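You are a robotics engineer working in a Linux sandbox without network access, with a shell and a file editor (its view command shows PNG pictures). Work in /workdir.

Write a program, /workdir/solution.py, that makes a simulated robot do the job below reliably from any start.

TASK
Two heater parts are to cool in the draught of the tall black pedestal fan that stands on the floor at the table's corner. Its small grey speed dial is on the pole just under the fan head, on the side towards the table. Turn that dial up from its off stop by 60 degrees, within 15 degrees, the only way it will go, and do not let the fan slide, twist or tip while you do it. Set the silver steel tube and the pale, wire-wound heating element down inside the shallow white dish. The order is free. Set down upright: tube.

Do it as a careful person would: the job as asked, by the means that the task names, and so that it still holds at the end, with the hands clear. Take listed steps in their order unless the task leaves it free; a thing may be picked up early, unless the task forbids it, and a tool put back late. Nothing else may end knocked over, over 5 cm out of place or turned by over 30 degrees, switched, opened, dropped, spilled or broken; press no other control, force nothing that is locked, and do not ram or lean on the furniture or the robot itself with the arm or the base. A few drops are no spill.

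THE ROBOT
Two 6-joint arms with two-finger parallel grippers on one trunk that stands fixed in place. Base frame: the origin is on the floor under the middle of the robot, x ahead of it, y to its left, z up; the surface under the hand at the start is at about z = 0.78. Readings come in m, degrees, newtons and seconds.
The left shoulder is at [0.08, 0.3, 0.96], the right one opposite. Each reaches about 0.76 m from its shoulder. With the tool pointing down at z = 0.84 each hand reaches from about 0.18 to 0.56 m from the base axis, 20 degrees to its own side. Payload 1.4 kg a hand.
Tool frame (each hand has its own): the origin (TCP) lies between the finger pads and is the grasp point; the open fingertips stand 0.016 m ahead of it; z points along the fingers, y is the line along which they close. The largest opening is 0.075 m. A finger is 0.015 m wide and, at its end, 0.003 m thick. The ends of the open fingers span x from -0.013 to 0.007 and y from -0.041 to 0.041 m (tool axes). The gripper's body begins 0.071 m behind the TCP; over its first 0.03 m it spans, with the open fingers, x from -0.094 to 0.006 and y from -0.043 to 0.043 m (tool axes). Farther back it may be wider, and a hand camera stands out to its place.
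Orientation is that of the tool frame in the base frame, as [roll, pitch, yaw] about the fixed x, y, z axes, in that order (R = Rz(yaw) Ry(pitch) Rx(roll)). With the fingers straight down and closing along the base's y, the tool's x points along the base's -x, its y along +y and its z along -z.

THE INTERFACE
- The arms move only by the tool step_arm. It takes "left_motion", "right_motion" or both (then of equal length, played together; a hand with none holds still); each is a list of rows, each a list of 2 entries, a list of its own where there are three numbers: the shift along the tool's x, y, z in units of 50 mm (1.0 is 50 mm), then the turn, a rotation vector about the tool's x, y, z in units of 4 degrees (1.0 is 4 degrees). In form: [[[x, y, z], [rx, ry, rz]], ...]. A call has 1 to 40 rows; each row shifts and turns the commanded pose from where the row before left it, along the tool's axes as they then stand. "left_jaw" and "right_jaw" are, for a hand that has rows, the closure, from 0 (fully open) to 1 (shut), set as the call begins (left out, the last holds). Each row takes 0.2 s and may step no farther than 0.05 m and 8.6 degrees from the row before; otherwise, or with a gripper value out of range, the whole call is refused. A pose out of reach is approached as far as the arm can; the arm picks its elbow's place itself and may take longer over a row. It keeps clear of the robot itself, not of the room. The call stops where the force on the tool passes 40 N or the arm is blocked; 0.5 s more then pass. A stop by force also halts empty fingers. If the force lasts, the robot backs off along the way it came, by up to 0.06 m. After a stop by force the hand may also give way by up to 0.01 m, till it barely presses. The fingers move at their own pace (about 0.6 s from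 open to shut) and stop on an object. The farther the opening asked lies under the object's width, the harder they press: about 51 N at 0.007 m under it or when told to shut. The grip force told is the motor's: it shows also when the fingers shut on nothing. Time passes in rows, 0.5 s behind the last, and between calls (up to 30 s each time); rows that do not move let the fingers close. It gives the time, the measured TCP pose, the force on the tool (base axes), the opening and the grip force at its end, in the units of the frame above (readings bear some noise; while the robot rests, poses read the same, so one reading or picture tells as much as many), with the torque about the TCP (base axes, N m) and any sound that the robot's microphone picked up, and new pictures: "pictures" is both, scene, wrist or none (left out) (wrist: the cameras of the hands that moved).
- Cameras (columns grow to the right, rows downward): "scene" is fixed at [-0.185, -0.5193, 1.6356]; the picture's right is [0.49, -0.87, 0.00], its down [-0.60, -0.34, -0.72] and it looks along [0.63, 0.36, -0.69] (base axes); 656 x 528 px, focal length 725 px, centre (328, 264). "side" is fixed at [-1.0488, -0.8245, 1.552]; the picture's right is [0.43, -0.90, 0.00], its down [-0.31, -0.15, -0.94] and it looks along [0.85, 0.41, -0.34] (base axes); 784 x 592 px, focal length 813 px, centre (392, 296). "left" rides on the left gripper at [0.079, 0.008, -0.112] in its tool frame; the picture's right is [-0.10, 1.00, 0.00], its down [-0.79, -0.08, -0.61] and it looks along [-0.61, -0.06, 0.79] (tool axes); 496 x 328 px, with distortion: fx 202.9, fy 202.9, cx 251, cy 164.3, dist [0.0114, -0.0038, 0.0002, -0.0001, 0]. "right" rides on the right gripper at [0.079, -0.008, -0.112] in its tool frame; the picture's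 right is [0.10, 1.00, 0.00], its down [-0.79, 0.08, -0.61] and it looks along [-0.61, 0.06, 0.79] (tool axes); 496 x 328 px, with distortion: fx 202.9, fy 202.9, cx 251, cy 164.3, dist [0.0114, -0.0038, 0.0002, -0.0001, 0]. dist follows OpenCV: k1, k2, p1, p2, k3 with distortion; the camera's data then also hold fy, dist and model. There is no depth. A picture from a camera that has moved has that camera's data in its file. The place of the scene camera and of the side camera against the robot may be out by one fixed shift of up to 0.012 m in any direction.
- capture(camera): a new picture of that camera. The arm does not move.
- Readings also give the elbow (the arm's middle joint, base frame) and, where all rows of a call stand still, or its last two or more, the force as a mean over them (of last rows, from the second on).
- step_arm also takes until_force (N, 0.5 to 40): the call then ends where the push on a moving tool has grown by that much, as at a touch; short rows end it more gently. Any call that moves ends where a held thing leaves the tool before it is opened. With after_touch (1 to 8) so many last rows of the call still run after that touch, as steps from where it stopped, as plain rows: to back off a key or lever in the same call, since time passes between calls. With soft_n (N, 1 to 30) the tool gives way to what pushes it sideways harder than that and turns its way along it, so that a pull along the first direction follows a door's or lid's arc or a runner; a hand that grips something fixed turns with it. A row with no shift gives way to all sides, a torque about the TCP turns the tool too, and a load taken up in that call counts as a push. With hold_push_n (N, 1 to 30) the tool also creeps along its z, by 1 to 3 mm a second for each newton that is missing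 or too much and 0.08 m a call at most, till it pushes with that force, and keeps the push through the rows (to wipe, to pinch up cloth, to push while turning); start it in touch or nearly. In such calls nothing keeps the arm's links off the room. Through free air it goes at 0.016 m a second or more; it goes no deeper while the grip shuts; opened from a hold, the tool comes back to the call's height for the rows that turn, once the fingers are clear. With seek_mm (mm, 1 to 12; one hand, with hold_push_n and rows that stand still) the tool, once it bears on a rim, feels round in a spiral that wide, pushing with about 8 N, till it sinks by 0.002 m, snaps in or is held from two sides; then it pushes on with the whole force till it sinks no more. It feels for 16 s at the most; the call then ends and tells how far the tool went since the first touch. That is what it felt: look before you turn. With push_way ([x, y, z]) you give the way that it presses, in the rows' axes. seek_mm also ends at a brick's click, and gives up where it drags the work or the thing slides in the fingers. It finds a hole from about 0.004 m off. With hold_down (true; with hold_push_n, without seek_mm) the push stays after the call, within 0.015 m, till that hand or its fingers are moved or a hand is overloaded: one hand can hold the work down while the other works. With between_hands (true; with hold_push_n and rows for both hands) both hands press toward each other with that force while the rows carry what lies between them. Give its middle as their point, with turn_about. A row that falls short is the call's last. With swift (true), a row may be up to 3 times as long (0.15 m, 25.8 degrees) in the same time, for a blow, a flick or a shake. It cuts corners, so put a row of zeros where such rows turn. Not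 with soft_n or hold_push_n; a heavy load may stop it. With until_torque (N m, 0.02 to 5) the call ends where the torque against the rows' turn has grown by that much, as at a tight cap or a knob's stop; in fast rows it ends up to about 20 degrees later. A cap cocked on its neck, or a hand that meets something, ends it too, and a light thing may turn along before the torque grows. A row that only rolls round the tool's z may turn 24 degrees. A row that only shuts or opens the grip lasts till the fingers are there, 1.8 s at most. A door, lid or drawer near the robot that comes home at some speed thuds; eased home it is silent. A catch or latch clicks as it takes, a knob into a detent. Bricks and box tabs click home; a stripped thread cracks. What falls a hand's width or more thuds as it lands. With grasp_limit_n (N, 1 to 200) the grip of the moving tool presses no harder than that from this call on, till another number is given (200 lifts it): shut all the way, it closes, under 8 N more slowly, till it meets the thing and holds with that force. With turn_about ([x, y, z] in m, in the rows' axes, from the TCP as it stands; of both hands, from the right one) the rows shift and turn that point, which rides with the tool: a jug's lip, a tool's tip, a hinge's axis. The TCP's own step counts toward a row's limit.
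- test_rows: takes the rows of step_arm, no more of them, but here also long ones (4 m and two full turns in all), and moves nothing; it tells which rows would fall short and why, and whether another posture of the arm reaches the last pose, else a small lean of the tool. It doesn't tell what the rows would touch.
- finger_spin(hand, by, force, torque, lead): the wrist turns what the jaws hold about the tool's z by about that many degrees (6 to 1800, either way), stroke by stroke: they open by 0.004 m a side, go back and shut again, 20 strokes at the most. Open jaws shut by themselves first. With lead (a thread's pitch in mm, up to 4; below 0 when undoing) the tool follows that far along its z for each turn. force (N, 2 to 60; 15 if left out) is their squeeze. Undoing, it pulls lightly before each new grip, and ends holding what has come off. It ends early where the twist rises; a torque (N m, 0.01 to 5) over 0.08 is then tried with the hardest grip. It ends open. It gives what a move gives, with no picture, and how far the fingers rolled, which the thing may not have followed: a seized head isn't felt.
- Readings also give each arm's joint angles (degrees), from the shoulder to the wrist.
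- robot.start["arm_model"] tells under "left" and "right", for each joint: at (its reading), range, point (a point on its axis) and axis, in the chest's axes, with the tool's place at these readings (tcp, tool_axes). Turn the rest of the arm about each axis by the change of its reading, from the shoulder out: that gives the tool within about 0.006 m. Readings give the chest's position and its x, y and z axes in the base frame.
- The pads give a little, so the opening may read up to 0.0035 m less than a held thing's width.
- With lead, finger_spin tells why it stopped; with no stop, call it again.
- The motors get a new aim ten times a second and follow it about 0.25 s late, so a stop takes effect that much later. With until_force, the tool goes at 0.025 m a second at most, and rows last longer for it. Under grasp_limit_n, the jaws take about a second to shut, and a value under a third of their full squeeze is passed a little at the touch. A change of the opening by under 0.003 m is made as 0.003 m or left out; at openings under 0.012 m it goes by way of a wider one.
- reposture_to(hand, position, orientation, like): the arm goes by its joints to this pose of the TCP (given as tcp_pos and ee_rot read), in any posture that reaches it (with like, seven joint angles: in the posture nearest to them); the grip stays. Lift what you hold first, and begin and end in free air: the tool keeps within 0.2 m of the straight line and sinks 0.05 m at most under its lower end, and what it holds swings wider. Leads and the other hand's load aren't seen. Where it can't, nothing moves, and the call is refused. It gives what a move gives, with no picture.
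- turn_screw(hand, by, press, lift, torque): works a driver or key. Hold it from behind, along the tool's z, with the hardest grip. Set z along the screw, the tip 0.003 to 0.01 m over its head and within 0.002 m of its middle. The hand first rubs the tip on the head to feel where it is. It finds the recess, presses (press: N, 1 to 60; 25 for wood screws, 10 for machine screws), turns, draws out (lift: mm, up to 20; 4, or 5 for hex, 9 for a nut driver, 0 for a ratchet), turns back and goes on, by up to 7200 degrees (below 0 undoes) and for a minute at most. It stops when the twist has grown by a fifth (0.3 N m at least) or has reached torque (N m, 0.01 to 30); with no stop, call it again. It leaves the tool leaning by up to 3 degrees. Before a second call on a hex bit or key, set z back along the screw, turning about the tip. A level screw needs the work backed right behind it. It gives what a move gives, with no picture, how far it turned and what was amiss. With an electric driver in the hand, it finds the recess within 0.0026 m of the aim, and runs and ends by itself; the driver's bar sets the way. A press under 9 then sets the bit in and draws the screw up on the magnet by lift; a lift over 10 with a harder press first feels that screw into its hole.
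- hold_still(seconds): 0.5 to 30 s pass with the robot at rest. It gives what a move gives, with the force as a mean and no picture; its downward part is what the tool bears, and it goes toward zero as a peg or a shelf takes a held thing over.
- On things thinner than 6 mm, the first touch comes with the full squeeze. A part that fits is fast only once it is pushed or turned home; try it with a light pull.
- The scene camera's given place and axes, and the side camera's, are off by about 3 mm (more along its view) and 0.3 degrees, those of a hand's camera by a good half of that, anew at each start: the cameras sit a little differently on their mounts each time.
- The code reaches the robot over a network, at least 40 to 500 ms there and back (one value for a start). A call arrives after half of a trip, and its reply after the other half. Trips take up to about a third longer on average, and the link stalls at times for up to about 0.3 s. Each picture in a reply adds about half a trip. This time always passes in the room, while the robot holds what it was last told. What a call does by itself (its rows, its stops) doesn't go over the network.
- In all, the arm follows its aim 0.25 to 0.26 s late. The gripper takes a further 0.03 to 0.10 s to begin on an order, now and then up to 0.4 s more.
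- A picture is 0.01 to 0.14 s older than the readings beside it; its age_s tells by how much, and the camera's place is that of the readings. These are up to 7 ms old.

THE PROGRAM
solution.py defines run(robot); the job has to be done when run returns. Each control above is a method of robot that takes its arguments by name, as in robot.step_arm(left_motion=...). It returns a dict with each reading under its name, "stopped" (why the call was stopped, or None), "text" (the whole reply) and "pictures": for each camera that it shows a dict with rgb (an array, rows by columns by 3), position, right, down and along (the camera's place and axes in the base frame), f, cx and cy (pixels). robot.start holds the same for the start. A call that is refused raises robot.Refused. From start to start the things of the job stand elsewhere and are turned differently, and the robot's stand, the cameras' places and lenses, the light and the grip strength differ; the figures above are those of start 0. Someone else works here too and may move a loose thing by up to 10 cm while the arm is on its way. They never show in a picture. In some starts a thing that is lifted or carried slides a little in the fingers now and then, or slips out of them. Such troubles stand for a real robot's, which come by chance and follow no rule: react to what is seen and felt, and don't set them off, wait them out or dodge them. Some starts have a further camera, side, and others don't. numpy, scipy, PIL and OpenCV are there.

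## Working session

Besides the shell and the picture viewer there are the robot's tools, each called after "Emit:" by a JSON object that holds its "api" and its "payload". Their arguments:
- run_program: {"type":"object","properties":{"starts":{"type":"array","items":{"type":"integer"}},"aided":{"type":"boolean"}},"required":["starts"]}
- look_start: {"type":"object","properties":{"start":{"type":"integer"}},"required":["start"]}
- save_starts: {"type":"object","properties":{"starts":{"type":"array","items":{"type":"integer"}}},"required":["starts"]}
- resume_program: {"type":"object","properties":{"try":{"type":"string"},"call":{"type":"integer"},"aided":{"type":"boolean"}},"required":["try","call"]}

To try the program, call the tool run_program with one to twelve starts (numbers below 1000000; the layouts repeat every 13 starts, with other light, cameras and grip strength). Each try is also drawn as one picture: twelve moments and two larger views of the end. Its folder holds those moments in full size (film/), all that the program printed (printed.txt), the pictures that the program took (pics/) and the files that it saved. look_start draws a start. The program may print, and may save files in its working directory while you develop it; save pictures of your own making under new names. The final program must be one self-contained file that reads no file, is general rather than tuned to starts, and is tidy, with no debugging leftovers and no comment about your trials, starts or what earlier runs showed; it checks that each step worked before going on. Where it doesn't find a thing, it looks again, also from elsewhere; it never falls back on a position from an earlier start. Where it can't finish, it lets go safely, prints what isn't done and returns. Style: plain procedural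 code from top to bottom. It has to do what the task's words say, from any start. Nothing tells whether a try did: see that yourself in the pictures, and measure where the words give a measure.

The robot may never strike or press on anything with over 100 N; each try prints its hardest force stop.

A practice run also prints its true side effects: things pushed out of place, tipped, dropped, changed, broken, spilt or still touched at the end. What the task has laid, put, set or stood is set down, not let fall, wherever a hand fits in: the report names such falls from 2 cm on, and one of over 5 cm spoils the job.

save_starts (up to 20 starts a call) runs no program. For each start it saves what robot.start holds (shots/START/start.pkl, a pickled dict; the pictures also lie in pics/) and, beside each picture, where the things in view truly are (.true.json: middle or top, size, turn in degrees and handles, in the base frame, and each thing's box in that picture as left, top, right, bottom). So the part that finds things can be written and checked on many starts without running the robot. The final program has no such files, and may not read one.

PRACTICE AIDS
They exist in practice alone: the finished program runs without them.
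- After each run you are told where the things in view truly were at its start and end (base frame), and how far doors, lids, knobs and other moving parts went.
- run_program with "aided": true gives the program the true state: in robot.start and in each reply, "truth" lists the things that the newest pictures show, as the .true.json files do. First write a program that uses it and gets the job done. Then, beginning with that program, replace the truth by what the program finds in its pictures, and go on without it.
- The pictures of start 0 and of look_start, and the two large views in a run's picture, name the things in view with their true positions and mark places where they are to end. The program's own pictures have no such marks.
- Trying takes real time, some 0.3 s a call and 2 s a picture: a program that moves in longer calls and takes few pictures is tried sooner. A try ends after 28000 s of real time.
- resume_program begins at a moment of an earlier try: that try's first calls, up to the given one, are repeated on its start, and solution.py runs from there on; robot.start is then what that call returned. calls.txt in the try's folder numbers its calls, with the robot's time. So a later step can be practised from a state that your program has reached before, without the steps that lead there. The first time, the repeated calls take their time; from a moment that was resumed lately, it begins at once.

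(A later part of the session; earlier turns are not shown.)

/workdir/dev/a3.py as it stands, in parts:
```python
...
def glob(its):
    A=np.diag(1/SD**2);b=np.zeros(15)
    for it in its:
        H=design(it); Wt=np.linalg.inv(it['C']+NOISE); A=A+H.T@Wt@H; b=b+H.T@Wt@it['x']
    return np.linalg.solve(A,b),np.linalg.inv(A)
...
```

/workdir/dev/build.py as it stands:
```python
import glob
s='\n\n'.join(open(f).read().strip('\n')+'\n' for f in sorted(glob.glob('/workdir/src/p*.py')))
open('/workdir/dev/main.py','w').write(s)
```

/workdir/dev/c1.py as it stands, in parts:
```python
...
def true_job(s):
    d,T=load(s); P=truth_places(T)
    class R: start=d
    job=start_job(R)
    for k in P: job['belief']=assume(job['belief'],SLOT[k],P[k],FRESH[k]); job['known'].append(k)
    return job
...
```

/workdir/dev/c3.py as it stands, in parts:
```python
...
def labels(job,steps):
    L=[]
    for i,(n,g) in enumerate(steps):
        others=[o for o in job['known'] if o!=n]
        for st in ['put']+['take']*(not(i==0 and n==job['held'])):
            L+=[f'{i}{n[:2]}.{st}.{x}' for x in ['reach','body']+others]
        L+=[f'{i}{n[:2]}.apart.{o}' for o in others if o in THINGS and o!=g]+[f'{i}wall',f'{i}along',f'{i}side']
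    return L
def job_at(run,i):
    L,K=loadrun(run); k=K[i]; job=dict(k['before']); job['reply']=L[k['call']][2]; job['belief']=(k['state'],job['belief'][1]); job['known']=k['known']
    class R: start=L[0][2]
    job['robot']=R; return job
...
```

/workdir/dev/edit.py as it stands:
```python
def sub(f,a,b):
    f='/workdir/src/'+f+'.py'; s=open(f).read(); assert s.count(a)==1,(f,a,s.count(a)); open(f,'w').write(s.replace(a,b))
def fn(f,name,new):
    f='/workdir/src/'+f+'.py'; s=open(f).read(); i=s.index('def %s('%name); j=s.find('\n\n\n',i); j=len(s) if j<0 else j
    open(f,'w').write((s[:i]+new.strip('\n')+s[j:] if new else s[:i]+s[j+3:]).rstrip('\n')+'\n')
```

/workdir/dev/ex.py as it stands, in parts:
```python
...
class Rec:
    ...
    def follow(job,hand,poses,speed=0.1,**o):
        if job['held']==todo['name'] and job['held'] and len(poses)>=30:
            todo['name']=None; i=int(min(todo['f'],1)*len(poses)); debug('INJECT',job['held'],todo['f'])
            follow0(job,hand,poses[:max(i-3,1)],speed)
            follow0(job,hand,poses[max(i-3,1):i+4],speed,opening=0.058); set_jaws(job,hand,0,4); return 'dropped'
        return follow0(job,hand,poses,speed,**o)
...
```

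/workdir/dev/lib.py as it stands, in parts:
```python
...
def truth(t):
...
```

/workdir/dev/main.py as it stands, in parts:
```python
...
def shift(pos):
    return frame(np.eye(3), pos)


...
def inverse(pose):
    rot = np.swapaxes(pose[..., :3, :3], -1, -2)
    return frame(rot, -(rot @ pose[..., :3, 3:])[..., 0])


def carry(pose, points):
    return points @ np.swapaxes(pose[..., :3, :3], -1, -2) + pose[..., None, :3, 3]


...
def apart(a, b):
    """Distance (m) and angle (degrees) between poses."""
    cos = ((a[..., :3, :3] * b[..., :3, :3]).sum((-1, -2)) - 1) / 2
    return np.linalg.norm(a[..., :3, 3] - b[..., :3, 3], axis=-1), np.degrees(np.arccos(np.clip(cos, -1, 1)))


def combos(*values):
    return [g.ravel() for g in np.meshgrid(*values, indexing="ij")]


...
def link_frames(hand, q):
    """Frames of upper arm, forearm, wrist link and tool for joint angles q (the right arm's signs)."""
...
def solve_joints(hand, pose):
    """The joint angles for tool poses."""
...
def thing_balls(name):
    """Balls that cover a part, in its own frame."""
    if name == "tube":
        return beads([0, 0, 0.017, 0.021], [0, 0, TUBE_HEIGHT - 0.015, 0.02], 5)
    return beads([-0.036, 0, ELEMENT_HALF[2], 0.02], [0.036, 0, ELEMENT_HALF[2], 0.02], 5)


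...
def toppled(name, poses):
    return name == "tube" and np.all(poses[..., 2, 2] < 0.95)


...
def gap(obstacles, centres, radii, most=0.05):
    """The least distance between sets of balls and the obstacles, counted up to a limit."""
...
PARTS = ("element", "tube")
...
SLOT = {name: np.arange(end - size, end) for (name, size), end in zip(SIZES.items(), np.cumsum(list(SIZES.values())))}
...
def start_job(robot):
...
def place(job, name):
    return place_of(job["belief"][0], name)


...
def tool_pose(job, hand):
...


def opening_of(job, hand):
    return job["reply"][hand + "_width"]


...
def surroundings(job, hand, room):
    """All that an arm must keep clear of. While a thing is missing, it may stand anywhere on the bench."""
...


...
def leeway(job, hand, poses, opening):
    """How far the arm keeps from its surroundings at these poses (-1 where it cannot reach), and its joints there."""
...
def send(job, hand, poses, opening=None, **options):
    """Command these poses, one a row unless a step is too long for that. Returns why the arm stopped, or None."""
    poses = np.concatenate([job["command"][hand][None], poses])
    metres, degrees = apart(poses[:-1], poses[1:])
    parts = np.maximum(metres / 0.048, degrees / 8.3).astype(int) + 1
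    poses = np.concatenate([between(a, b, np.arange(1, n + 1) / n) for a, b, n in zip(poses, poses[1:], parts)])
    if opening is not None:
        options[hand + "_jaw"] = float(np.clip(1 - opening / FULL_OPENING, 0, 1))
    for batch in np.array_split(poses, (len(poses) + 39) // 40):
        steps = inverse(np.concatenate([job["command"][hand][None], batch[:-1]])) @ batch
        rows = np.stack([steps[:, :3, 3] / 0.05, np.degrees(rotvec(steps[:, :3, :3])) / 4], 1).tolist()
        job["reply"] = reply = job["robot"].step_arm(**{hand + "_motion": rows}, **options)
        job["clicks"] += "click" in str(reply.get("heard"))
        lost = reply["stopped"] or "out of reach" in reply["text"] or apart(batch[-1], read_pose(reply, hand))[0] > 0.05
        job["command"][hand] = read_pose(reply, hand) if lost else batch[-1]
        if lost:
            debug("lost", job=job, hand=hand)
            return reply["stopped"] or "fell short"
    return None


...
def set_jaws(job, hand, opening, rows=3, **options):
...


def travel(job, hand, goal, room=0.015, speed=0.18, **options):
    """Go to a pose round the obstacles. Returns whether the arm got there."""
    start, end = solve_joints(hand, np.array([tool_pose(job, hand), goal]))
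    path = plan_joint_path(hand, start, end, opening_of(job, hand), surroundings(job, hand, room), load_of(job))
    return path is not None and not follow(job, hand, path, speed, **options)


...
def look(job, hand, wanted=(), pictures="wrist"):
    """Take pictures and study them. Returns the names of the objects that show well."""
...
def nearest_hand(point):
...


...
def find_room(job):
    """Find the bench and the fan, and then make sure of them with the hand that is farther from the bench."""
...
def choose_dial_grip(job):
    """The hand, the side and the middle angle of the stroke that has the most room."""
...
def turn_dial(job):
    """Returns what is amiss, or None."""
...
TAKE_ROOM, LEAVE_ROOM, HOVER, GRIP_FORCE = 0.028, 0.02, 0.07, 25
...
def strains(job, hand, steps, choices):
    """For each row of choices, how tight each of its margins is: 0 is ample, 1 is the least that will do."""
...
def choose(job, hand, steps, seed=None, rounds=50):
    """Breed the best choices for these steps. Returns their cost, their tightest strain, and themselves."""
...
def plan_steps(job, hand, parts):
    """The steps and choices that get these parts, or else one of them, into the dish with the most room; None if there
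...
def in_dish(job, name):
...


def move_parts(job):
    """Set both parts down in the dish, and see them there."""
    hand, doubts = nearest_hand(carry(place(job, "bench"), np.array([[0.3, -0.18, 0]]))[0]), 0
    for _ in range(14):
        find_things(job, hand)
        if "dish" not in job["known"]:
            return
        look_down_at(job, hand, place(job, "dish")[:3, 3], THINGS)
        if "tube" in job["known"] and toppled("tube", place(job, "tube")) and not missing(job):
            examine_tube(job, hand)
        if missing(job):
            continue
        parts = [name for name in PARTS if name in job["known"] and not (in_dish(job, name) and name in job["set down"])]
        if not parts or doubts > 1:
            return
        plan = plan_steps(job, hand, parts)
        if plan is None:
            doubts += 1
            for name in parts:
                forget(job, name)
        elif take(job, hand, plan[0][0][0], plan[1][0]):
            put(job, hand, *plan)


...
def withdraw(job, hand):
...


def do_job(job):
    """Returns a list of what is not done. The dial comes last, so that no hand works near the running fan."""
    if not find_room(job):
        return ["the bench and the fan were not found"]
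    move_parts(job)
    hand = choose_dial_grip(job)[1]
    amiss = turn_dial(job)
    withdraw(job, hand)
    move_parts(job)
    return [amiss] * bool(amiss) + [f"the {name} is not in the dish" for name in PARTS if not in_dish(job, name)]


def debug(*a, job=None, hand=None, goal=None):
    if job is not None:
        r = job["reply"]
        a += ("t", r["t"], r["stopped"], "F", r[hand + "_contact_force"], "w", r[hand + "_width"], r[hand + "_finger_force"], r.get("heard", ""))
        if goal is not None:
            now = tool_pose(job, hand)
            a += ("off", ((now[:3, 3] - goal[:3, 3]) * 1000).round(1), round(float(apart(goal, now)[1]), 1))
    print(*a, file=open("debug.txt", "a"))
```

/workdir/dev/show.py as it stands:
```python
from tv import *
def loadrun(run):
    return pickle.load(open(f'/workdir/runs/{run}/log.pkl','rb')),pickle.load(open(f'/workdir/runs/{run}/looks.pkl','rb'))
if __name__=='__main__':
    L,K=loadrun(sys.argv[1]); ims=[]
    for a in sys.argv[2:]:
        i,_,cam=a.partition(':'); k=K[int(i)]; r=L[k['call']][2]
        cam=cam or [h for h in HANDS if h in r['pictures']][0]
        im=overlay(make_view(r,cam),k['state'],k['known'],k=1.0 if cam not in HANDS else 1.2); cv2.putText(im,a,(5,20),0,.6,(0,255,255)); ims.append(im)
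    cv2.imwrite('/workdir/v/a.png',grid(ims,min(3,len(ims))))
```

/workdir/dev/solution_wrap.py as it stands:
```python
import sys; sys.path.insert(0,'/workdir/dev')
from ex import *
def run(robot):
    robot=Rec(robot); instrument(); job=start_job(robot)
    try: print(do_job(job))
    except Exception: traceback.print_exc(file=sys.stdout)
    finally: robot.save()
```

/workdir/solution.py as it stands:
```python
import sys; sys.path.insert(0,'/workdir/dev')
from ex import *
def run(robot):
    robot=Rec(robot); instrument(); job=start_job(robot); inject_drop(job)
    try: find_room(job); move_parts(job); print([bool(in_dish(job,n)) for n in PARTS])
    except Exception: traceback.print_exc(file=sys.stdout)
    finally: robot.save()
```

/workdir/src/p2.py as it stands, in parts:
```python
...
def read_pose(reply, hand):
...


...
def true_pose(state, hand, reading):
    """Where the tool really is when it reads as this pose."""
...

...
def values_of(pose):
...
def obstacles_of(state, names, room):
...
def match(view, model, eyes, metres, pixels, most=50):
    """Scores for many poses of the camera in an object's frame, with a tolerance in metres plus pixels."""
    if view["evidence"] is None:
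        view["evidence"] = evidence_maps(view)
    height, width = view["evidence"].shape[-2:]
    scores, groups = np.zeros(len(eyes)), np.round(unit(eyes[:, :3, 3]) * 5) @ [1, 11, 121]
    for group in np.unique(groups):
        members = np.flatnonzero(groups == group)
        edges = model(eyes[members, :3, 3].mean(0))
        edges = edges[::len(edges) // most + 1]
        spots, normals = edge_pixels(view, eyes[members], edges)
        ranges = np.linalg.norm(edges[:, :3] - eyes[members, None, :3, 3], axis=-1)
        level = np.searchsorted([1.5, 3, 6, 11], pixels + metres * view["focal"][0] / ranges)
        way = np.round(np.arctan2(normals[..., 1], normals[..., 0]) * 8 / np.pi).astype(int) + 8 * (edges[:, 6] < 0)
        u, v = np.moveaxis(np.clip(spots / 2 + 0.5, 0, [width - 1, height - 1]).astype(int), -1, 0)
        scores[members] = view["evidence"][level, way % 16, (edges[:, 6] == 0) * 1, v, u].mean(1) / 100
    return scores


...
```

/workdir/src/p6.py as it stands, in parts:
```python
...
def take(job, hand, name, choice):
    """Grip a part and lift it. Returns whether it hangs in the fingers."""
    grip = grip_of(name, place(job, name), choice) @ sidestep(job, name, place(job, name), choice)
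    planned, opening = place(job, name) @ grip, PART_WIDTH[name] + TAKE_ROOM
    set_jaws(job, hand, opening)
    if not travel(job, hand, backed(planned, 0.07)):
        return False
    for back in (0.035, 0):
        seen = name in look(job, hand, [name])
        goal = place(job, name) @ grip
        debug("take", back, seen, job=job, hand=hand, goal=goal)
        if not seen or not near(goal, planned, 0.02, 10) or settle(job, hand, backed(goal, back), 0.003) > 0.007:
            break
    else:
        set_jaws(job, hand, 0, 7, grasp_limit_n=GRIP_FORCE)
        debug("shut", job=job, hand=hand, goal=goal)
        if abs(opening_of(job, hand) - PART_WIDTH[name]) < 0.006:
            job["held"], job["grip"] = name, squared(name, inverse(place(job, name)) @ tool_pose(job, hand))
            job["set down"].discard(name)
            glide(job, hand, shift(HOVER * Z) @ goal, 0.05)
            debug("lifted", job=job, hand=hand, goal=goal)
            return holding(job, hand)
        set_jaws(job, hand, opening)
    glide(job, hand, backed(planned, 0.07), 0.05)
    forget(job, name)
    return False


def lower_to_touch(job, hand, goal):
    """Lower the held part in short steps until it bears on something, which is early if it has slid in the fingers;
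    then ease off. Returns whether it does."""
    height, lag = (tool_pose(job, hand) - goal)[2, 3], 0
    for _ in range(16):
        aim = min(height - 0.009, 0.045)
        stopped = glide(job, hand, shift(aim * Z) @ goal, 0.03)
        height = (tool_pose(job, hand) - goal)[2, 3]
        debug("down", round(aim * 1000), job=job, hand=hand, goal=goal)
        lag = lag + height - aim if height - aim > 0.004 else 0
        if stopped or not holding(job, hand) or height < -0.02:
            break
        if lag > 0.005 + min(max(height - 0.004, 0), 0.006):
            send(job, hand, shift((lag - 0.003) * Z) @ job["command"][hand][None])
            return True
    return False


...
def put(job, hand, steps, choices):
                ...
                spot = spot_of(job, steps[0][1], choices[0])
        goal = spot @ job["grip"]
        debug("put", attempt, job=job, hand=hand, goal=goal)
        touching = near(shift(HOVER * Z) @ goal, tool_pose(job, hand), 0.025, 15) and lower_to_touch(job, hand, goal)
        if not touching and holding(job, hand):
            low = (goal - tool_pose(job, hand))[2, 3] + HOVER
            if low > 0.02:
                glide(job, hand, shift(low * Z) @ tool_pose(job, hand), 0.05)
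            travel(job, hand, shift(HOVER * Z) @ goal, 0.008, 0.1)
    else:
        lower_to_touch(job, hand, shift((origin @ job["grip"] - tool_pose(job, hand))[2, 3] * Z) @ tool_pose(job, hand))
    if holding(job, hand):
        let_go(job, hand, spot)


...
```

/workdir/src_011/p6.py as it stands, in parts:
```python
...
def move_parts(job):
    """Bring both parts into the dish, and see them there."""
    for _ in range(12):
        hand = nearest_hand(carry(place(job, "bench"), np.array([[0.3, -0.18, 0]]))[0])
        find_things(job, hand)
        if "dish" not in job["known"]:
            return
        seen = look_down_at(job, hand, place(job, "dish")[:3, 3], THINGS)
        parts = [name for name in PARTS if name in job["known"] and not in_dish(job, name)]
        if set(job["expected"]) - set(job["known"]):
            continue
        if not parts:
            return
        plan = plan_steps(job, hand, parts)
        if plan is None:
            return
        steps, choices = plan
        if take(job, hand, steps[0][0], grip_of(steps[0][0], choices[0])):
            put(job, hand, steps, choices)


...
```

View /workdir/v/a.png

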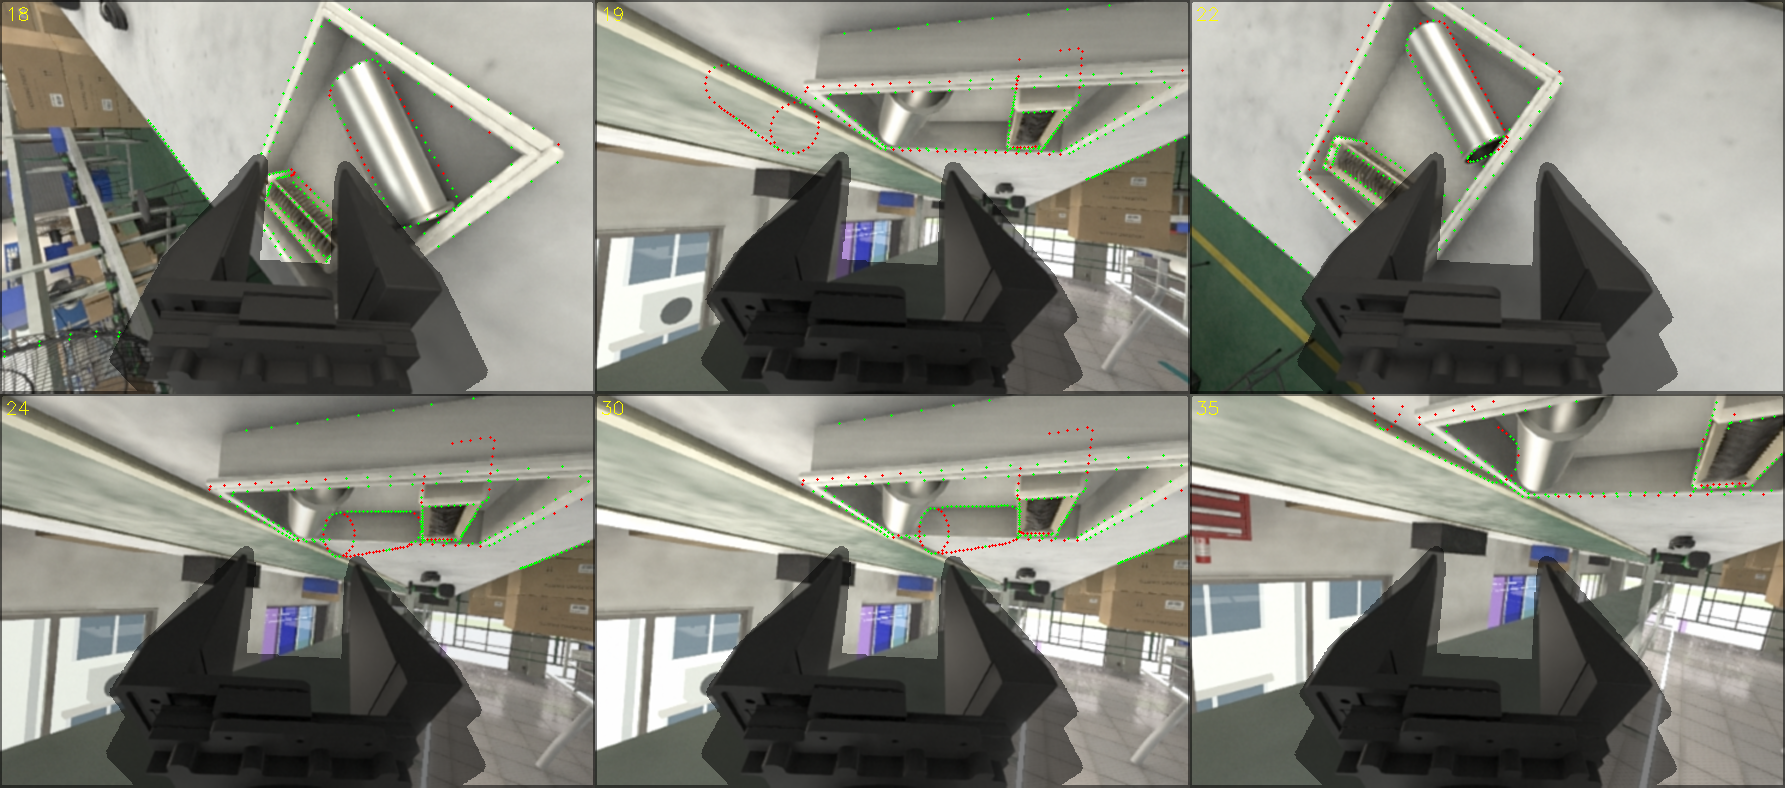

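```bash
cd /workdir/dev; cat > st1.py <<'E'
import re,glob,ast,sys
for d in sorted(glob.glob('/workdir/runs/01[1-9]_*')+glob.glob('/workdir/runs/02*')):
    if len(sys.argv)>1 and not any(a in d for a in sys.argv[1:]): continue
    try: L=open(d+'/debug.txt').read().split('\n')
    except: continue
    out=[];last=None;opened=0;nf=0
    for l in L:
        if l.startswith('tally'): last=ast.literal_eval(l[6:])
        if l.startswith('find'): nf+=1
        if l.startswith('open'): out.append('|')
        if l.startswith('LOOK'):
            if '|' in out: out.append('%s%s/%s'%('*' if nf else '',*[ '%d:%d'%tuple(last[k]) if k in last else '-' for k in('tube','element')]))
            nf=0
    print(d[14:],' '.join(out)[:330])
E
python st1.py 012 015 016_start0 016_start9 016_start6 016_start8; cat c3.py
```

```text
012_start10 | 47:70/57:69 *42:72/0:0 50:75/0:0 -/0:0 -/41:48 *-/68:82 *-/79:98 *-/0:0 *-/82:106 *-/42:48 *-/7:9 *-/100:130 *-/78:99 *-/68:91
012_start11 | 0:0/102:116 69:87/0:0 70:89/0:0 -/54:67 -/102:127 -/102:137 | *70:99/45:55 50:62/85:99
012_start12 | *56:90/61:75 25:53/61:86 13:46/53:75 67:116/- 97:137/- 61:102/- | 65:90/116:131 39:59/72:82
012_start20 | 34:50/118:134 34:39/7:13 41:50/7:14 -/84:101 -/0:0 -/43:58 | 48:70/55:69 *73:119/121:136
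012_start3 | 86:116/120:147 69:88/54:69 66:87/49:69 -/106:135 -/58:66 -/76:106 | 36:58/74:88 *67:114/128:154
012_start7 | 33:49/121:137 32:39/9:14 37:49/9:15 -/83:99 -/0:0 -/43:59 | 44:64/55:69 75:114/118:135
015_start10 | 39:42/63:83 *102:173/76:118 31:41/34:47 27:42/14:26 -/93:120 -/0:0 *-/43:69 | *24:58/40:60
016_start0 | *59:104/112:143 *57:87/51:88 *70:112/117:163 56:72/128:161 *43:86/62:96 *47:88/45:65 *-/121:179 -/39:98 *56:95/41:100 *45:94/41:100 *89:136/106:421 *26:50/27:93 *41:60/50:123 *15:50/77:112 *82:146/175:303 38:44/49:68 25:33/58:78 *-/91:157 *-/59:93 -/20:34 | *34:60/108:153
016_start6 | 56:71/112:133 60:88/21:36 60:87/23:38 -/79:99 -/108:128 -/115:157 | *60:95/110:131
016_start8 | 45:63/118:147 67:89/33:42 65:88/7:15 -/54:73 -/28:35 *31:39/112:139 40:42/115:139 *119:181/111:159 45:51/21:33 45:51/13:31 -/78:105 -/77:100 -/55:73 | 27:29/81:103 *151:180/0:0 32:42/11:13 28:41/28:31 -/62:79 -/51:64 -/85:135 | 29:48/106:126
016_start9 | *60:94/74:99 *55:89/32:62 *51:88/9:28 -/1:12 -/51:94 -/30:47 | 66:98/96:128
from show import *
def labels(job,steps):
    L=[]
    for i,(n,g) in enumerate(steps):
        others=[o for o in job['known'] if o!=n]
        for st in ['put']+['take']*(not(i==0 and n==job['held'])):
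            L+=[f'{i}{n[:2]}.{st}.{x}' for x in ['reach','body']+others]
        L+=[f'{i}{n[:2]}.apart.{o}' for o in others if o in THINGS and o!=g]+[f'{i}wall',f'{i}along',f'{i}side']
    return L
def job_at(run,i):
    L,K=loadrun(run); k=K[i]; job=dict(k['before']); job['reply']=L[k['call']][2]; job['belief']=(k['state'],job['belief'][1]); job['known']=k['known']
    class R: start=L[0][2]
    job['robot']=R; return job
if __name__=='__main__':
    job=job_at('010_start5',3); print(job['belief'][0][SLOT['right']][:15])
    for steps in ([('element','bench'),('element','dish'),('tube','dish')],[('element','bench'),('tube','dish'),('element','dish')],[('element','bench'),('element','dish')]):
        for rounds in (50,150):
            c,w,ch=choose(job,'right',steps,rounds=rounds); S=strains(job,'right',steps,ch[None])[0]
            print('cost %.2f'%c,(ch*[70,30,180,70,50,180]).round().astype(int).tolist(),' '.join('%s %.2f'%(l,v) for l,v in zip(labels(job,steps),S) if v>.6),flush=True)
```

```bash
cd /workdir; cp -r src src_016; cd dev; cat > ed.py <<'E'
from edit import *
fn('p3','load_of','''
def load_of(job, slide=0.0):
    """Balls in the tool frame that cover the held part, also if it should slide down so far in the fingers."""
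    if job["held"] is None:
        return None
    balls = np.vstack([thing_balls(job["held"]) - [0, 0, drop, 0] for drop in {0, slide}])
    return np.c_[carry(inverse(job["grip"]), balls[:, :3]), balls[:, 3]]
''')
sub('p3','surroundings(job, hand, room), load_of(job))','surroundings(job, hand, room), load_of(job, 0.025))')
sub('p6','''def lower_to_touch(''','''def ferry(job, hand, goal):
    """Carry the held part on a level way well within the bench, so that it cannot fall far; failing that, on any way."""
    now, steps = tool_pose(job, hand), np.linspace(0, 1, 25)
    level = link_frames(hand, np.linspace(*solve_joints(hand, np.array([now, goal])), len(steps)))[3] @ inverse(job["grip"])
    level[:, :3, 3] = np.linspace(level[0, :3, 3], level[-1, :3, 3], len(steps))
    bends = np.stack(combos(*[np.linspace(-0.15, 0.15, 11)] * 2, [0, 0.025, 0.05]), -1)
    ways = shift(np.sin(np.pi * steps)[:, None] * bends[:, None]) @ level
    free = leeway(job, hand, ways @ job["grip"], opening_of(job, hand))[0]
    x, y, _ = np.moveaxis(carry(inverse(place(job, "bench")), ways[..., :3, 3]), -1, 0)
    costs = (np.maximum(1 - free / 0.035, 0) ** 2 + 5 * np.maximum(0.1 - np.minimum(x, -y), 0)).mean(1) + np.abs(bends) @ [0.3, 0.3, 5]
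    costs[free.min(1) < min(0.015, free[0, 0] - 0.002, free[0, -1] - 0.002)] = np.inf
    debug("ferry", bends[np.argmin(costs)], costs.min().round(2), free[np.argmin(costs)].min().round(3))
    if costs.min() < np.inf and free[0, -1] > 0:
        follow(job, hand, ways[np.argmin(costs)] @ job["grip"])
    else:
        travel(job, hand, goal, 0.008, 0.1)


def lower_to_touch(''')
sub('p6','travel(job, hand, shift(HOVER * Z) @ goal, 0.008, 0.1)','ferry(job, hand, shift(HOVER * Z) @ goal)')
sub('p6','''    for back in (0.035, 0):
        seen = name in look(job, hand, [name])
''','''    for back in (0.035, 0):
        seen = name in look(job, hand, [name]) if not fallen else look(job, hand) is not None
''')
E
python ed.py; grep -n "def take" -A28 ../src/p6.py | head -5
cat > fe1.py <<'E'
from c3 import *
import glob,os
for d in sorted(glob.glob('/workdir/runs/01[256]_*')):
    run=os.path.basename(d); L,K=loadrun(run)
    for i in range(len(K)-1):
        if K[i]['held'] and K[i+1]['held']==K[i]['held']:
            job=job_at(run,i); a=tool_pose(job,'right'); b=true_pose(K[i]['state'],'right',read_pose(L[K[i+1]['call']][2],'right'))
            if apart(a,b)[0]<0.03 or abs(a[2,3]-b[2,3])>.04: continue
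            out=[]
            main.debug=lambda *a,**k: out.append(a)
            main.follow=lambda job,hand,p,*a,**k: out.append('z %.3f..%.3f tilt %.0f step %.0f'%(*[f((p@inverse(job['grip']))[:,2,3]) for f in (np.min,np.max)],np.degrees(np.arccos((p@inverse(job['grip']))[:,2,2].min())),np.abs(np.diff(solve_joints(hand,p),axis=0)).max()))
            t=time.time(); ferry(job,'right',b); t=time.time()-t
            o=list(out); out.clear(); travel(job,'right',b,0.008,0.1)
            print(run,i,job['held'][:2],'%.2f %.0f'%apart(a,b),o,'old',out,'%.1fs'%t)
E
python build.py; python fe1.py
```

```text
27:def take(job, hand, name, choice):
28-    """Grip a part and lift it. Returns whether it hangs in the fingers."""
29-    grip = grip_of(name, place(job, name), choice) @ sidestep(job, name, place(job, name), choice)
30-    planned, opening = place(job, name) @ grip, PART_WIDTH[name] + TAKE_ROOM
31-    set_jaws(job, hand, opening)
012_start10 5 el 0.25 120 [('ferry', array([ 0.  , -0.03,  0.  ]), np.float64(0.06), np.float64(0.022)), 'z 0.850..0.855 tilt 19 step 5'] old ['z 0.850..0.897 tilt 15 step 2'] 0.1s
012_start11 5 el 0.24 54 [('ferry', array([0., 0., 0.]), np.float64(0.01), np.float64(0.03)), 'z 0.852..0.857 tilt 8 step 4'] old ['z 0.852..0.936 tilt 4 step 2'] 0.1s
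012_start11 11 tu 0.29 57 [('ferry', array([0., 0., 0.]), np.float64(0.01), np.float64(0.036)), 'z 0.850..0.856 tilt 4 step 5'] old ['z 0.850..0.920 tilt 9 step 2'] 0.1s
012_start12 5 tu 0.23 35 [('ferry', array([0., 0., 0.]), np.float64(0.0), np.float64(0.035)), 'z 0.848..0.854 tilt 5 step 5'] old ['z 0.848..0.929 tilt 9 step 2'] 0.1s
012_start12 11 el 0.27 20 [('ferry', array([ 0.  , -0.06,  0.  ]), np.float64(0.05), np.float64(0.03)), 'z 0.840..0.859 tilt 2 step 9'] old ['z 0.840..1.038 tilt 26 step 2'] 0.1s
012_start20 5 el 0.19 79 [('ferry', array([0., 0., 0.]), np.float64(0.03), np.float64(0.02)), 'z 0.846..0.859 tilt 12 step 3'] old ['z 0.846..0.956 tilt 22 step 2'] 0.1s
012_start20 11 tu 0.30 54 [('ferry', array([0., 0., 0.]), np.float64(0.0), np.float64(0.033)), 'z 0.849..0.853 tilt 6 step 7'] old ['z 0.849..0.934 tilt 8 step 2'] 0.1s
012_start3 9 el 0.25 61 [('ferry', array([0.06, 0.  , 0.  ]), np.float64(0.06), np.float64(0.024)), 'z 0.850..0.855 tilt 2 step 5'] old ['z 0.850..0.906 tilt 3 step 2'] 0.1s
012_start3 15 tu 0.20 118 [('ferry', array([ 0.  , -0.03,  0.  ]), np.float64(0.03), np.float64(0.034)), 'z 0.849..0.859 tilt 14 step 6'] old ['z 0.849..0.911 tilt 22 step 2'] 0.1s
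012_start7 5 el 0.19 77 [('ferry', array([0., 0., 0.]), np.float64(0.04), np.float64(0.021)), 'z 0.849..0.851 tilt 11 step 3'] old ['z 0.849..0.914 tilt 11 step 2'] 0.1s
012_start7 11 tu 0.30 49 [('ferry', array([0., 0., 0.]), np.float64(0.0), np.float64(0.035)), 'z 0.849..0.855 tilt 5 step 8'] old ['z 0.849..0.940 tilt 9 step 2'] 0.1s
015_start10 5 tu 0.29 62 [('ferry', array([0., 0., 0.]), np.float64(0.01), np.float64(0.035)), 'z 0.866..0.870 tilt 99 step 5'] old ['z 0.866..0.886 tilt 99 step 2'] 0.1s
016_start0 10 el 0.22 86 [('ferry', array([ 0.06, -0.03,  0.  ]), np.float64(0.11), np.float64(0.015)), 'z 0.848..0.858 tilt 3 step 5'] old ['z 0.848..0.908 tilt 12 step 2'] 0.1s
016_start0 30 tu 0.06 87 [('ferry', array([0., 0., 0.]), np.float64(0.0), np.float64(0.044)), 'z 0.850..0.871 tilt 69 step 3'] old ['z 0.850..0.887 tilt 69 step 2'] 0.1s
016_start12 14 el 0.24 15 [('ferry', array([ 0.  , -0.06,  0.  ]), np.float64(0.06), np.float64(0.029)), 'z 0.840..0.857 tilt 2 step 12'] old ['z 0.840..0.927 tilt 4 step 2'] 0.1s
016_start2 18 tu 0.13 58 [('ferry', array([0., 0., 0.]), np.float64(0.0), np.float64(0.036)), 'z 0.850..0.857 tilt 4 step 3'] old ['z 0.850..0.909 tilt 7 step 2'] 0.1s
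016_start4 5 el 0.20 8 [('ferry', array([ 0.03, -0.06,  0.  ]), np.float64(0.08), np.float64(0.025)), 'z 0.842..0.857 tilt 2 step 4'] old ['z 0.842..0.927 tilt 9 step 1'] 0.1s
016_start5 5 el 0.12 69 [('ferry', array([0., 0., 0.]), np.float64(0.02), np.float64(0.02)), 'z 0.851..0.851 tilt 7 step 3'] old ['z 0.851..0.854 tilt 7 step 2'] 0.1s
016_start5 11 el 0.28 23 [('ferry', array([0., 0., 0.]), np.float64(0.01), np.float64(0.033)), 'z 0.841..0.863 tilt 4 step 7'] old ['z 0.841..0.937 tilt 10 step 2'] 0.1s
016_start6 16 tu 0.32 70 [('ferry', array([-0.03, -0.06,  0.  ]), np.float64(0.07), np.float64(0.039)), 'z 0.849..0.859 tilt 11 step 5'] old ['z 0.849..0.882 tilt 9 step 3'] 0.2s
016_start8 5 el 0.29 46 [('ferry', array([ 0.  , -0.03,  0.  ]), np.float64(0.05), np.float64(0.035)), 'z 0.852..0.855 tilt 1 step 8'] old ['z 0.852..0.889 tilt 9 step 3'] 0.1s
016_start8 18 tu 0.11 72 [('ferry', array([ 0.  , -0.06,  0.  ]), np.float64(0.1), np.float64(0.022)), 'z 0.867..0.869 tilt 101 step 6'] old ['z 0.867..0.882 tilt 97 step 3'] 0.1s
016_start9 15 el 0.06 3 [('ferry', array([0., 0., 0.]), np.float64(0.0), np.float64(0.036)), 'z 0.847..0.857 tilt 1 step 0'] old ['z 0.847..0.857 tilt 1 step 0'] 0.1s
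016_start9 21 tu 0.11 7 [('ferry', array([0., 0., 0.]), np.float64(0.0), np.float64(0.034)), 'z 0.851..0.855 tilt 1 step 2'] old ['z 0.851..0.907 tilt 7 step 1'] 0.1s
```

```bash
cd /workdir/dev; cat > ed.py <<'E'
from edit import *
sub('p6','[0, 0.025, 0.05]), -1)','[0.012, 0.035, 0.06]), -1)')
sub('p6','''        seen = name in look(job, hand, [name]) if not fallen else look(job, hand) is not None
''','''        seen = name in look(job, hand, wanted) or not wanted
''')
sub('p6','''    set_jaws(job, hand, opening)
    if not travel(''','''    wanted = [] if toppled(name, place(job, name)) else [name]
    set_jaws(job, hand, opening)
    if not travel(''')
sub('p6','''    """Grip a part and lift it. Returns whether it hangs in the fingers."""''','''    """Grip a part and lift it. Returns whether it hangs in the fingers. A toppled tube shows too poorly from close by
    to be searched for afresh."""''')
sub('p2','''        edges = model(eyes[members, :3, 3].mean(0))
        edges = edges[::len(edges) // most + 1]
''','''        edges = model(eyes[members, :3, 3].mean(0))
        if len(edges) == 0:
            continue
        edges = edges[::len(edges) // most + 1]
''')
E
python ed.py; python build.py; cat c4.py c1.py | head -70
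```

```text
from c1 import *
from c3 import labels
main.debug=lambda *a,**k: None
seed=int(sys.argv[1]); only=[int(x) for x in sys.argv[3:]]; rng=np.random.default_rng(seed)
for n in range(int(sys.argv[2])):
    s=(n*2+seed)%13
    job=true_job(s); st=job['belief'][0]; a=place(job,'tube')[:3,3].copy(); b=place(job,'dish')[:3,3]; job['fallen']={'tube'}
    if rng.random()<.7: st[SLOT['element']]=values_of(place(job,'dish')@flat(*rng.uniform(-1,1,2)*[.02,.03],rng.uniform(-20,20),DISH_FLOOR)); parts=['tube']
    else: parts=list(PARTS)
    while True:
        c=a+(b-a)*rng.random()+rng.normal(size=3)*.05
        P=flat(c[0],c[1],rng.uniform(0,360))@lying('tube'); P,room=resting(st,'tube',P[None],['bench','dish','element'])
        inb=(inverse(place(job,'bench'))@P[0])[:2,3]
        if room[0]>0.02 and inb[0]>0.02 and -BENCH_WIDTH+.05<inb[1]<-0.02: break
    if only and n not in only: continue
    st[SLOT['tube']]=values_of(P[0]); t=time.time(); r=plan_steps(job,'right',parts)
    out=''; ok=r is not None
    if not ok: steps=[('tube','side'),('tube','dish')]; r=steps,choose(job,'right',steps)[2]
    S=strains(job,'right',r[0],r[1][None])[0]; out=' '.join('%s %.2f'%(l,v) for l,v in zip(labels(job,r[0]),S) if v>.9)
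    print(n,s,ok,'r %.2f'%np.linalg.norm(c[:2]-[.06,-.3]),'top dir %.0f'%(st[SLOT['tube']][2]-90),'z %.3f room %.3f'%(P[0,2,3],room[0]),'%.0fs'%(time.time()-t),r and ([x[:2]+'>'+y[:2] for x,y in r[0]],(r[1][:,:2]*[70,35]).round().astype(int).tolist()),out,flush=True)
from tv import *
def true_job(s):
    d,T=load(s); P=truth_places(T)
    class R: start=d
    job=start_job(R)
    for k in P: job['belief']=assume(job['belief'],SLOT[k],P[k],FRESH[k]); job['known'].append(k)
    return job
if __name__=='__main__':
  for s in map(int,sys.argv[1:]):
    job=true_job(s)
    for order in (PARTS,PARTS[::-1]):
        t=time.time(); c,w,ch=choose(job,'right',order)
        print(s,order[0][:2],'%.1fs cost %.2f worst %.2f'%(time.time()-t,c,w),(ch*[1,1000,1,1000,1000,1]).round().astype(int).tolist(),flush=True)
```

```bash
cd /workdir/dev; cat > mv.py <<'E'
from show import *
import glob,os
for d in sorted(glob.glob('/workdir/runs/01[0126]_*')):
    run=os.path.basename(d)
    try: L,K=loadrun(run)
    except Exception as e: continue
    last={}
    for i,(n,k,r) in enumerate(L):
        T=truth(r.get('truth',[]))
        for name in THINGS:
            if name in T:
                c=np.array(T[name]['centre'])
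                if name in last and np.linalg.norm(c-last[name][0])>0.02 and abs(c[2]-last[name][0][2])<.003 and np.linalg.norm(last[name][0]-r['right_tcp_pos'])>0.05 and r['right_width']>0.05 and c[2]<.83:
                    print(run,name,'call',i,last[name][0],'->',c,'%.3f'%np.linalg.norm(c-last[name][0]),last[name][1],T[name].get('yaw'),'tcp dist %.2f'%np.linalg.norm(last[name][0]-r['right_tcp_pos']))
                last[name]=c,T[name].get('yaw')
E
python mv.py
```

```text
010_start6 element call 5 [ 0.189 -0.627  0.795] -> [ 0.094 -0.651  0.795] 0.098 18.0 19.0 tcp dist 0.08
011_start10 element call 5 [ 0.348 -0.253  0.795] -> [ 0.328 -0.341  0.795] 0.090 82.0 83.0 tcp dist 0.07
011_start10 element call 43 [ 0.535 -0.429  0.799] -> [ 0.495 -0.429  0.799] 0.040 -37.0 -64.0 tcp dist 0.05
011_start13 element call 5 [ 0.329 -0.287  0.795] -> [ 0.373 -0.339  0.795] 0.068 2.0 0.0 tcp dist 0.07
011_start14 element call 5 [ 0.319 -0.424  0.795] -> [ 0.379 -0.427  0.795] 0.060 7.0 7.0 tcp dist 0.08
011_start20 element call 23 [ 0.564 -0.289  0.795] -> [ 0.601 -0.382  0.795] 0.100 65.0 64.0 tcp dist 0.08
011_start5 element call 8 [ 0.595 -0.252  0.795] -> [ 0.607 -0.222  0.795] 0.032 42.0 42.0 tcp dist 0.07
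011_start5 element call 9 [ 0.607 -0.222  0.795] -> [ 0.616 -0.199  0.795] 0.025 42.0 42.0 tcp dist 0.08
016_start6 element call 3 [ 0.189 -0.627  0.795] -> [ 0.138 -0.659  0.795] 0.060 18.0 18.0 tcp dist 0.26
```

```bash
cd /workdir/dev; cat > ed.py <<'E'
from edit import *
sub('p3','''        job["reply"] = reply = job["robot"].step_arm(**{hand + "_motion": rows}, **options)
''','''        try:
            job["reply"] = reply = job["robot"].step_arm(**{hand + "_motion": rows}, **options)
        except job["robot"].Refused:
            return "refused"
''')
sub('p6','''    for _ in range(14):
        find_things''','''    for _ in range(12):
        find_things''')
E
python ed.py; python build.py; cat > c5.py <<'E'
from c1 import *
from c3 import labels
main.debug=lambda *a,**k: None
seed=int(sys.argv[1]); rng=np.random.default_rng(seed); name=sys.argv[3]
for n in range(int(sys.argv[2])):
    s=(n+seed)%13
    job=true_job(s); st=job['belief'][0]; P0=place(job,name)
    while True:
        a=rng.uniform(0,2*np.pi); d=rng.uniform(.06,.1)*np.array([np.cos(a),np.sin(a),0]); P=shift(d)@P0
        pts=carry(P,thing_balls(name)[:,:3]) if name!='dish' else carry(P,np.stack(combos(np.linspace(-.09,.09,7),np.linspace(-.07,.07,5),[.02]),-1))
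        room=gap(obstacles_of(st,[k for k in ['bench','dish','element','tube'] if k!=name],0)[1:],pts,0)
        inb=carry(inverse(place(job,'bench')),pts)
        if room>(0.03 if name!='dish' else .015) and inb[:,0].min()>0.02 and inb[:,1].max()<-0.02 and inb[:,1].min()>-.34: break
    st[SLOT[name]]=values_of(P); t=time.time(); r=plan_steps(job,'right',list(PARTS))
    ok=r is not None and sum(g=='dish' for _,g in r[0])==2
    out=''
    if not ok:
        steps=[('element','dish'),('tube','dish')]; r=steps,choose(job,'right',steps)[2]
    S=strains(job,'right',r[0],r[1][None])[0]; out=' '.join('%s %.2f'%(l,v) for l,v in zip(labels(job,r[0]),S) if v>.85)
    print(name,n,s,ok,P[:2,3],'r %.2f'%np.linalg.norm(P[:2,3]-[.06,-.3]),'room %.3f'%room,'%.0fs'%(time.time()-t),[x[:2]+'>'+y[:2] for x,y in r[0]],out,flush=True)
E
(OMP_NUM_THREADS=1 python c5.py 0 39 element > c5a.txt 2>&1 &) ; OMP_NUM_THREADS=1 timeout 550 python c5.py 1 13 tube > c5b.txt 2>&1;  cat c5a.txt c5b.txt
```

```text
element 0 0 True [ 0.382 -0.349] r 0.33 room 0.035 6s ['el>di', 'tu>di'] 
element 1 1 True [ 0.383 -0.413] r 0.34 room 0.050 23s ['el>be', 'el>di', 'tu>di'] 
element 2 2 True [ 0.313 -0.428] r 0.28 room 0.050 5s ['el>di', 'tu>di'] 
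element 3 3 True [ 0.412 -0.292] r 0.35 room 0.047 6s ['el>di', 'tu>di'] 
element 4 4 True [ 0.542 -0.35 ] r 0.48 room 0.044 6s ['el>di', 'tu>di'] 
element 5 5 True [ 0.529 -0.284] r 0.47 room 0.033 24s ['el>be', 'el>di', 'tu>di'] 
element 6 6 True [ 0.128 -0.668] r 0.37 room 0.050 6s ['el>di', 'tu>di'] 
element 7 7 True [ 0.58  -0.357] r 0.52 room 0.050 6s ['el>di', 'tu>di'] 
element 8 8 True [ 0.401 -0.295] r 0.34 room 0.050 6s ['el>di', 'tu>di'] 
element 9 9 True [ 0.369 -0.407] r 0.33 room 0.050 6s ['el>di', 'tu>di'] 
element 10 10 True [ 0.275 -0.321] r 0.22 room 0.050 6s ['el>di', 'tu>di'] 
tube 0 1 True [ 0.323 -0.552] r 0.36 room 0.050 24s ['el>be', 'el>di', 'tu>di'] 
tube 1 2 True [ 0.43  -0.331] r 0.37 room 0.050 5s ['tu>di', 'el>di'] 
tube 2 3 True [ 0.446 -0.44 ] r 0.41 room 0.050 5s ['el>di', 'tu>di'] 
tube 3 4 True [ 0.383 -0.494] r 0.38 room 0.050 6s ['el>di', 'tu>di'] 
tube 4 5 True [ 0.425 -0.233] r 0.37 room 0.050 24s ['el>be', 'el>di', 'tu>di'] 
tube 5 6 True [ 0.065 -0.572] r 0.27 room 0.050 6s ['el>di', 'tu>di'] 
tube 6 7 True [ 0.413 -0.399] r 0.37 room 0.050 5s ['el>di', 'tu>di'] 
tube 7 8 True [ 0.321 -0.499] r 0.33 room 0.050 5s ['el>di', 'tu>di'] 
tube 8 9 True [ 0.399 -0.523] r 0.41 room 0.050 5s ['el>di', 'tu>di'] 
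tube 9 10 True [ 0.596 -0.248] r 0.54 room 0.050 6s ['el>di', 'tu>di'] 
tube 10 11 True [ 0.358 -0.561] r 0.40 room 0.050 6s ['tu>di', 'el>di'] 
tube 11 12 True [ 0.441 -0.159] r 0.41 room 0.050 6s ['tu>di', 'el>di'] 
tube 12 0 True [ 0.35  -0.436] r 0.32 room 0.050 5s ['el>di', 'tu>di'] 
```

```bash
cd /workdir/dev; cat > ed.py <<'E'
from edit import *
fn('p6','do_job','''
def do_job(job):
    """Returns a list of what is not done. The dial comes last, so that no hand works long beside the running fan."""
    if not find_room(job):
        return ["the bench and the fan were not found, so nothing was touched"]
    hand = nearest_hand(carry(place(job, "bench"), np.array([[0.3, -0.18, 0]]))[0])
    move_parts(job, hand)
    dial_hand = choose_dial_grip(job)[1]
    amiss = turn_dial(job)
    withdraw(job, dial_hand)
    move_parts(job, hand)
    withdraw(job, hand)
    return [amiss] * bool(amiss) + [f"the {name} is not set down in the dish" for name in PARTS if not in_dish(job, name)]


def run(robot):
    amiss = do_job(start_job(robot))
    print("Not done: " + "; ".join(amiss) if amiss else "Done: both parts are in the dish and the dial is turned up.")
''')
sub('p6','''def move_parts(job):
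    """Set both parts down in the dish, and see them there."""
    hand, doubts = nearest_hand(carry(place(job, "bench"), np.array([[0.3, -0.18, 0]]))[0]), 0
''','''def move_parts(job, hand):
    """Set both parts down in the dish, and see them there."""
    doubts = 0
''')
E
python ed.py; python build.py; cat > final.py <<'E'
import re,glob
s='\n\n'.join(open(f).read().strip('\n')+'\n' for f in sorted(glob.glob('/workdir/src/p[0-8]*.py')))
s=''.join(l for l in s.splitlines(True) if not re.match(r'\s*debug\(',l))
assert 'debug' not in s
open('/workdir/solution.py','w').write(s); compile(s,'s','exec'); print(s.count('\n'),'lines')
E
cp solution_wrap.py ../solution.py; cat c5a.txt | tail -n +12
```

```text
(no output)
```

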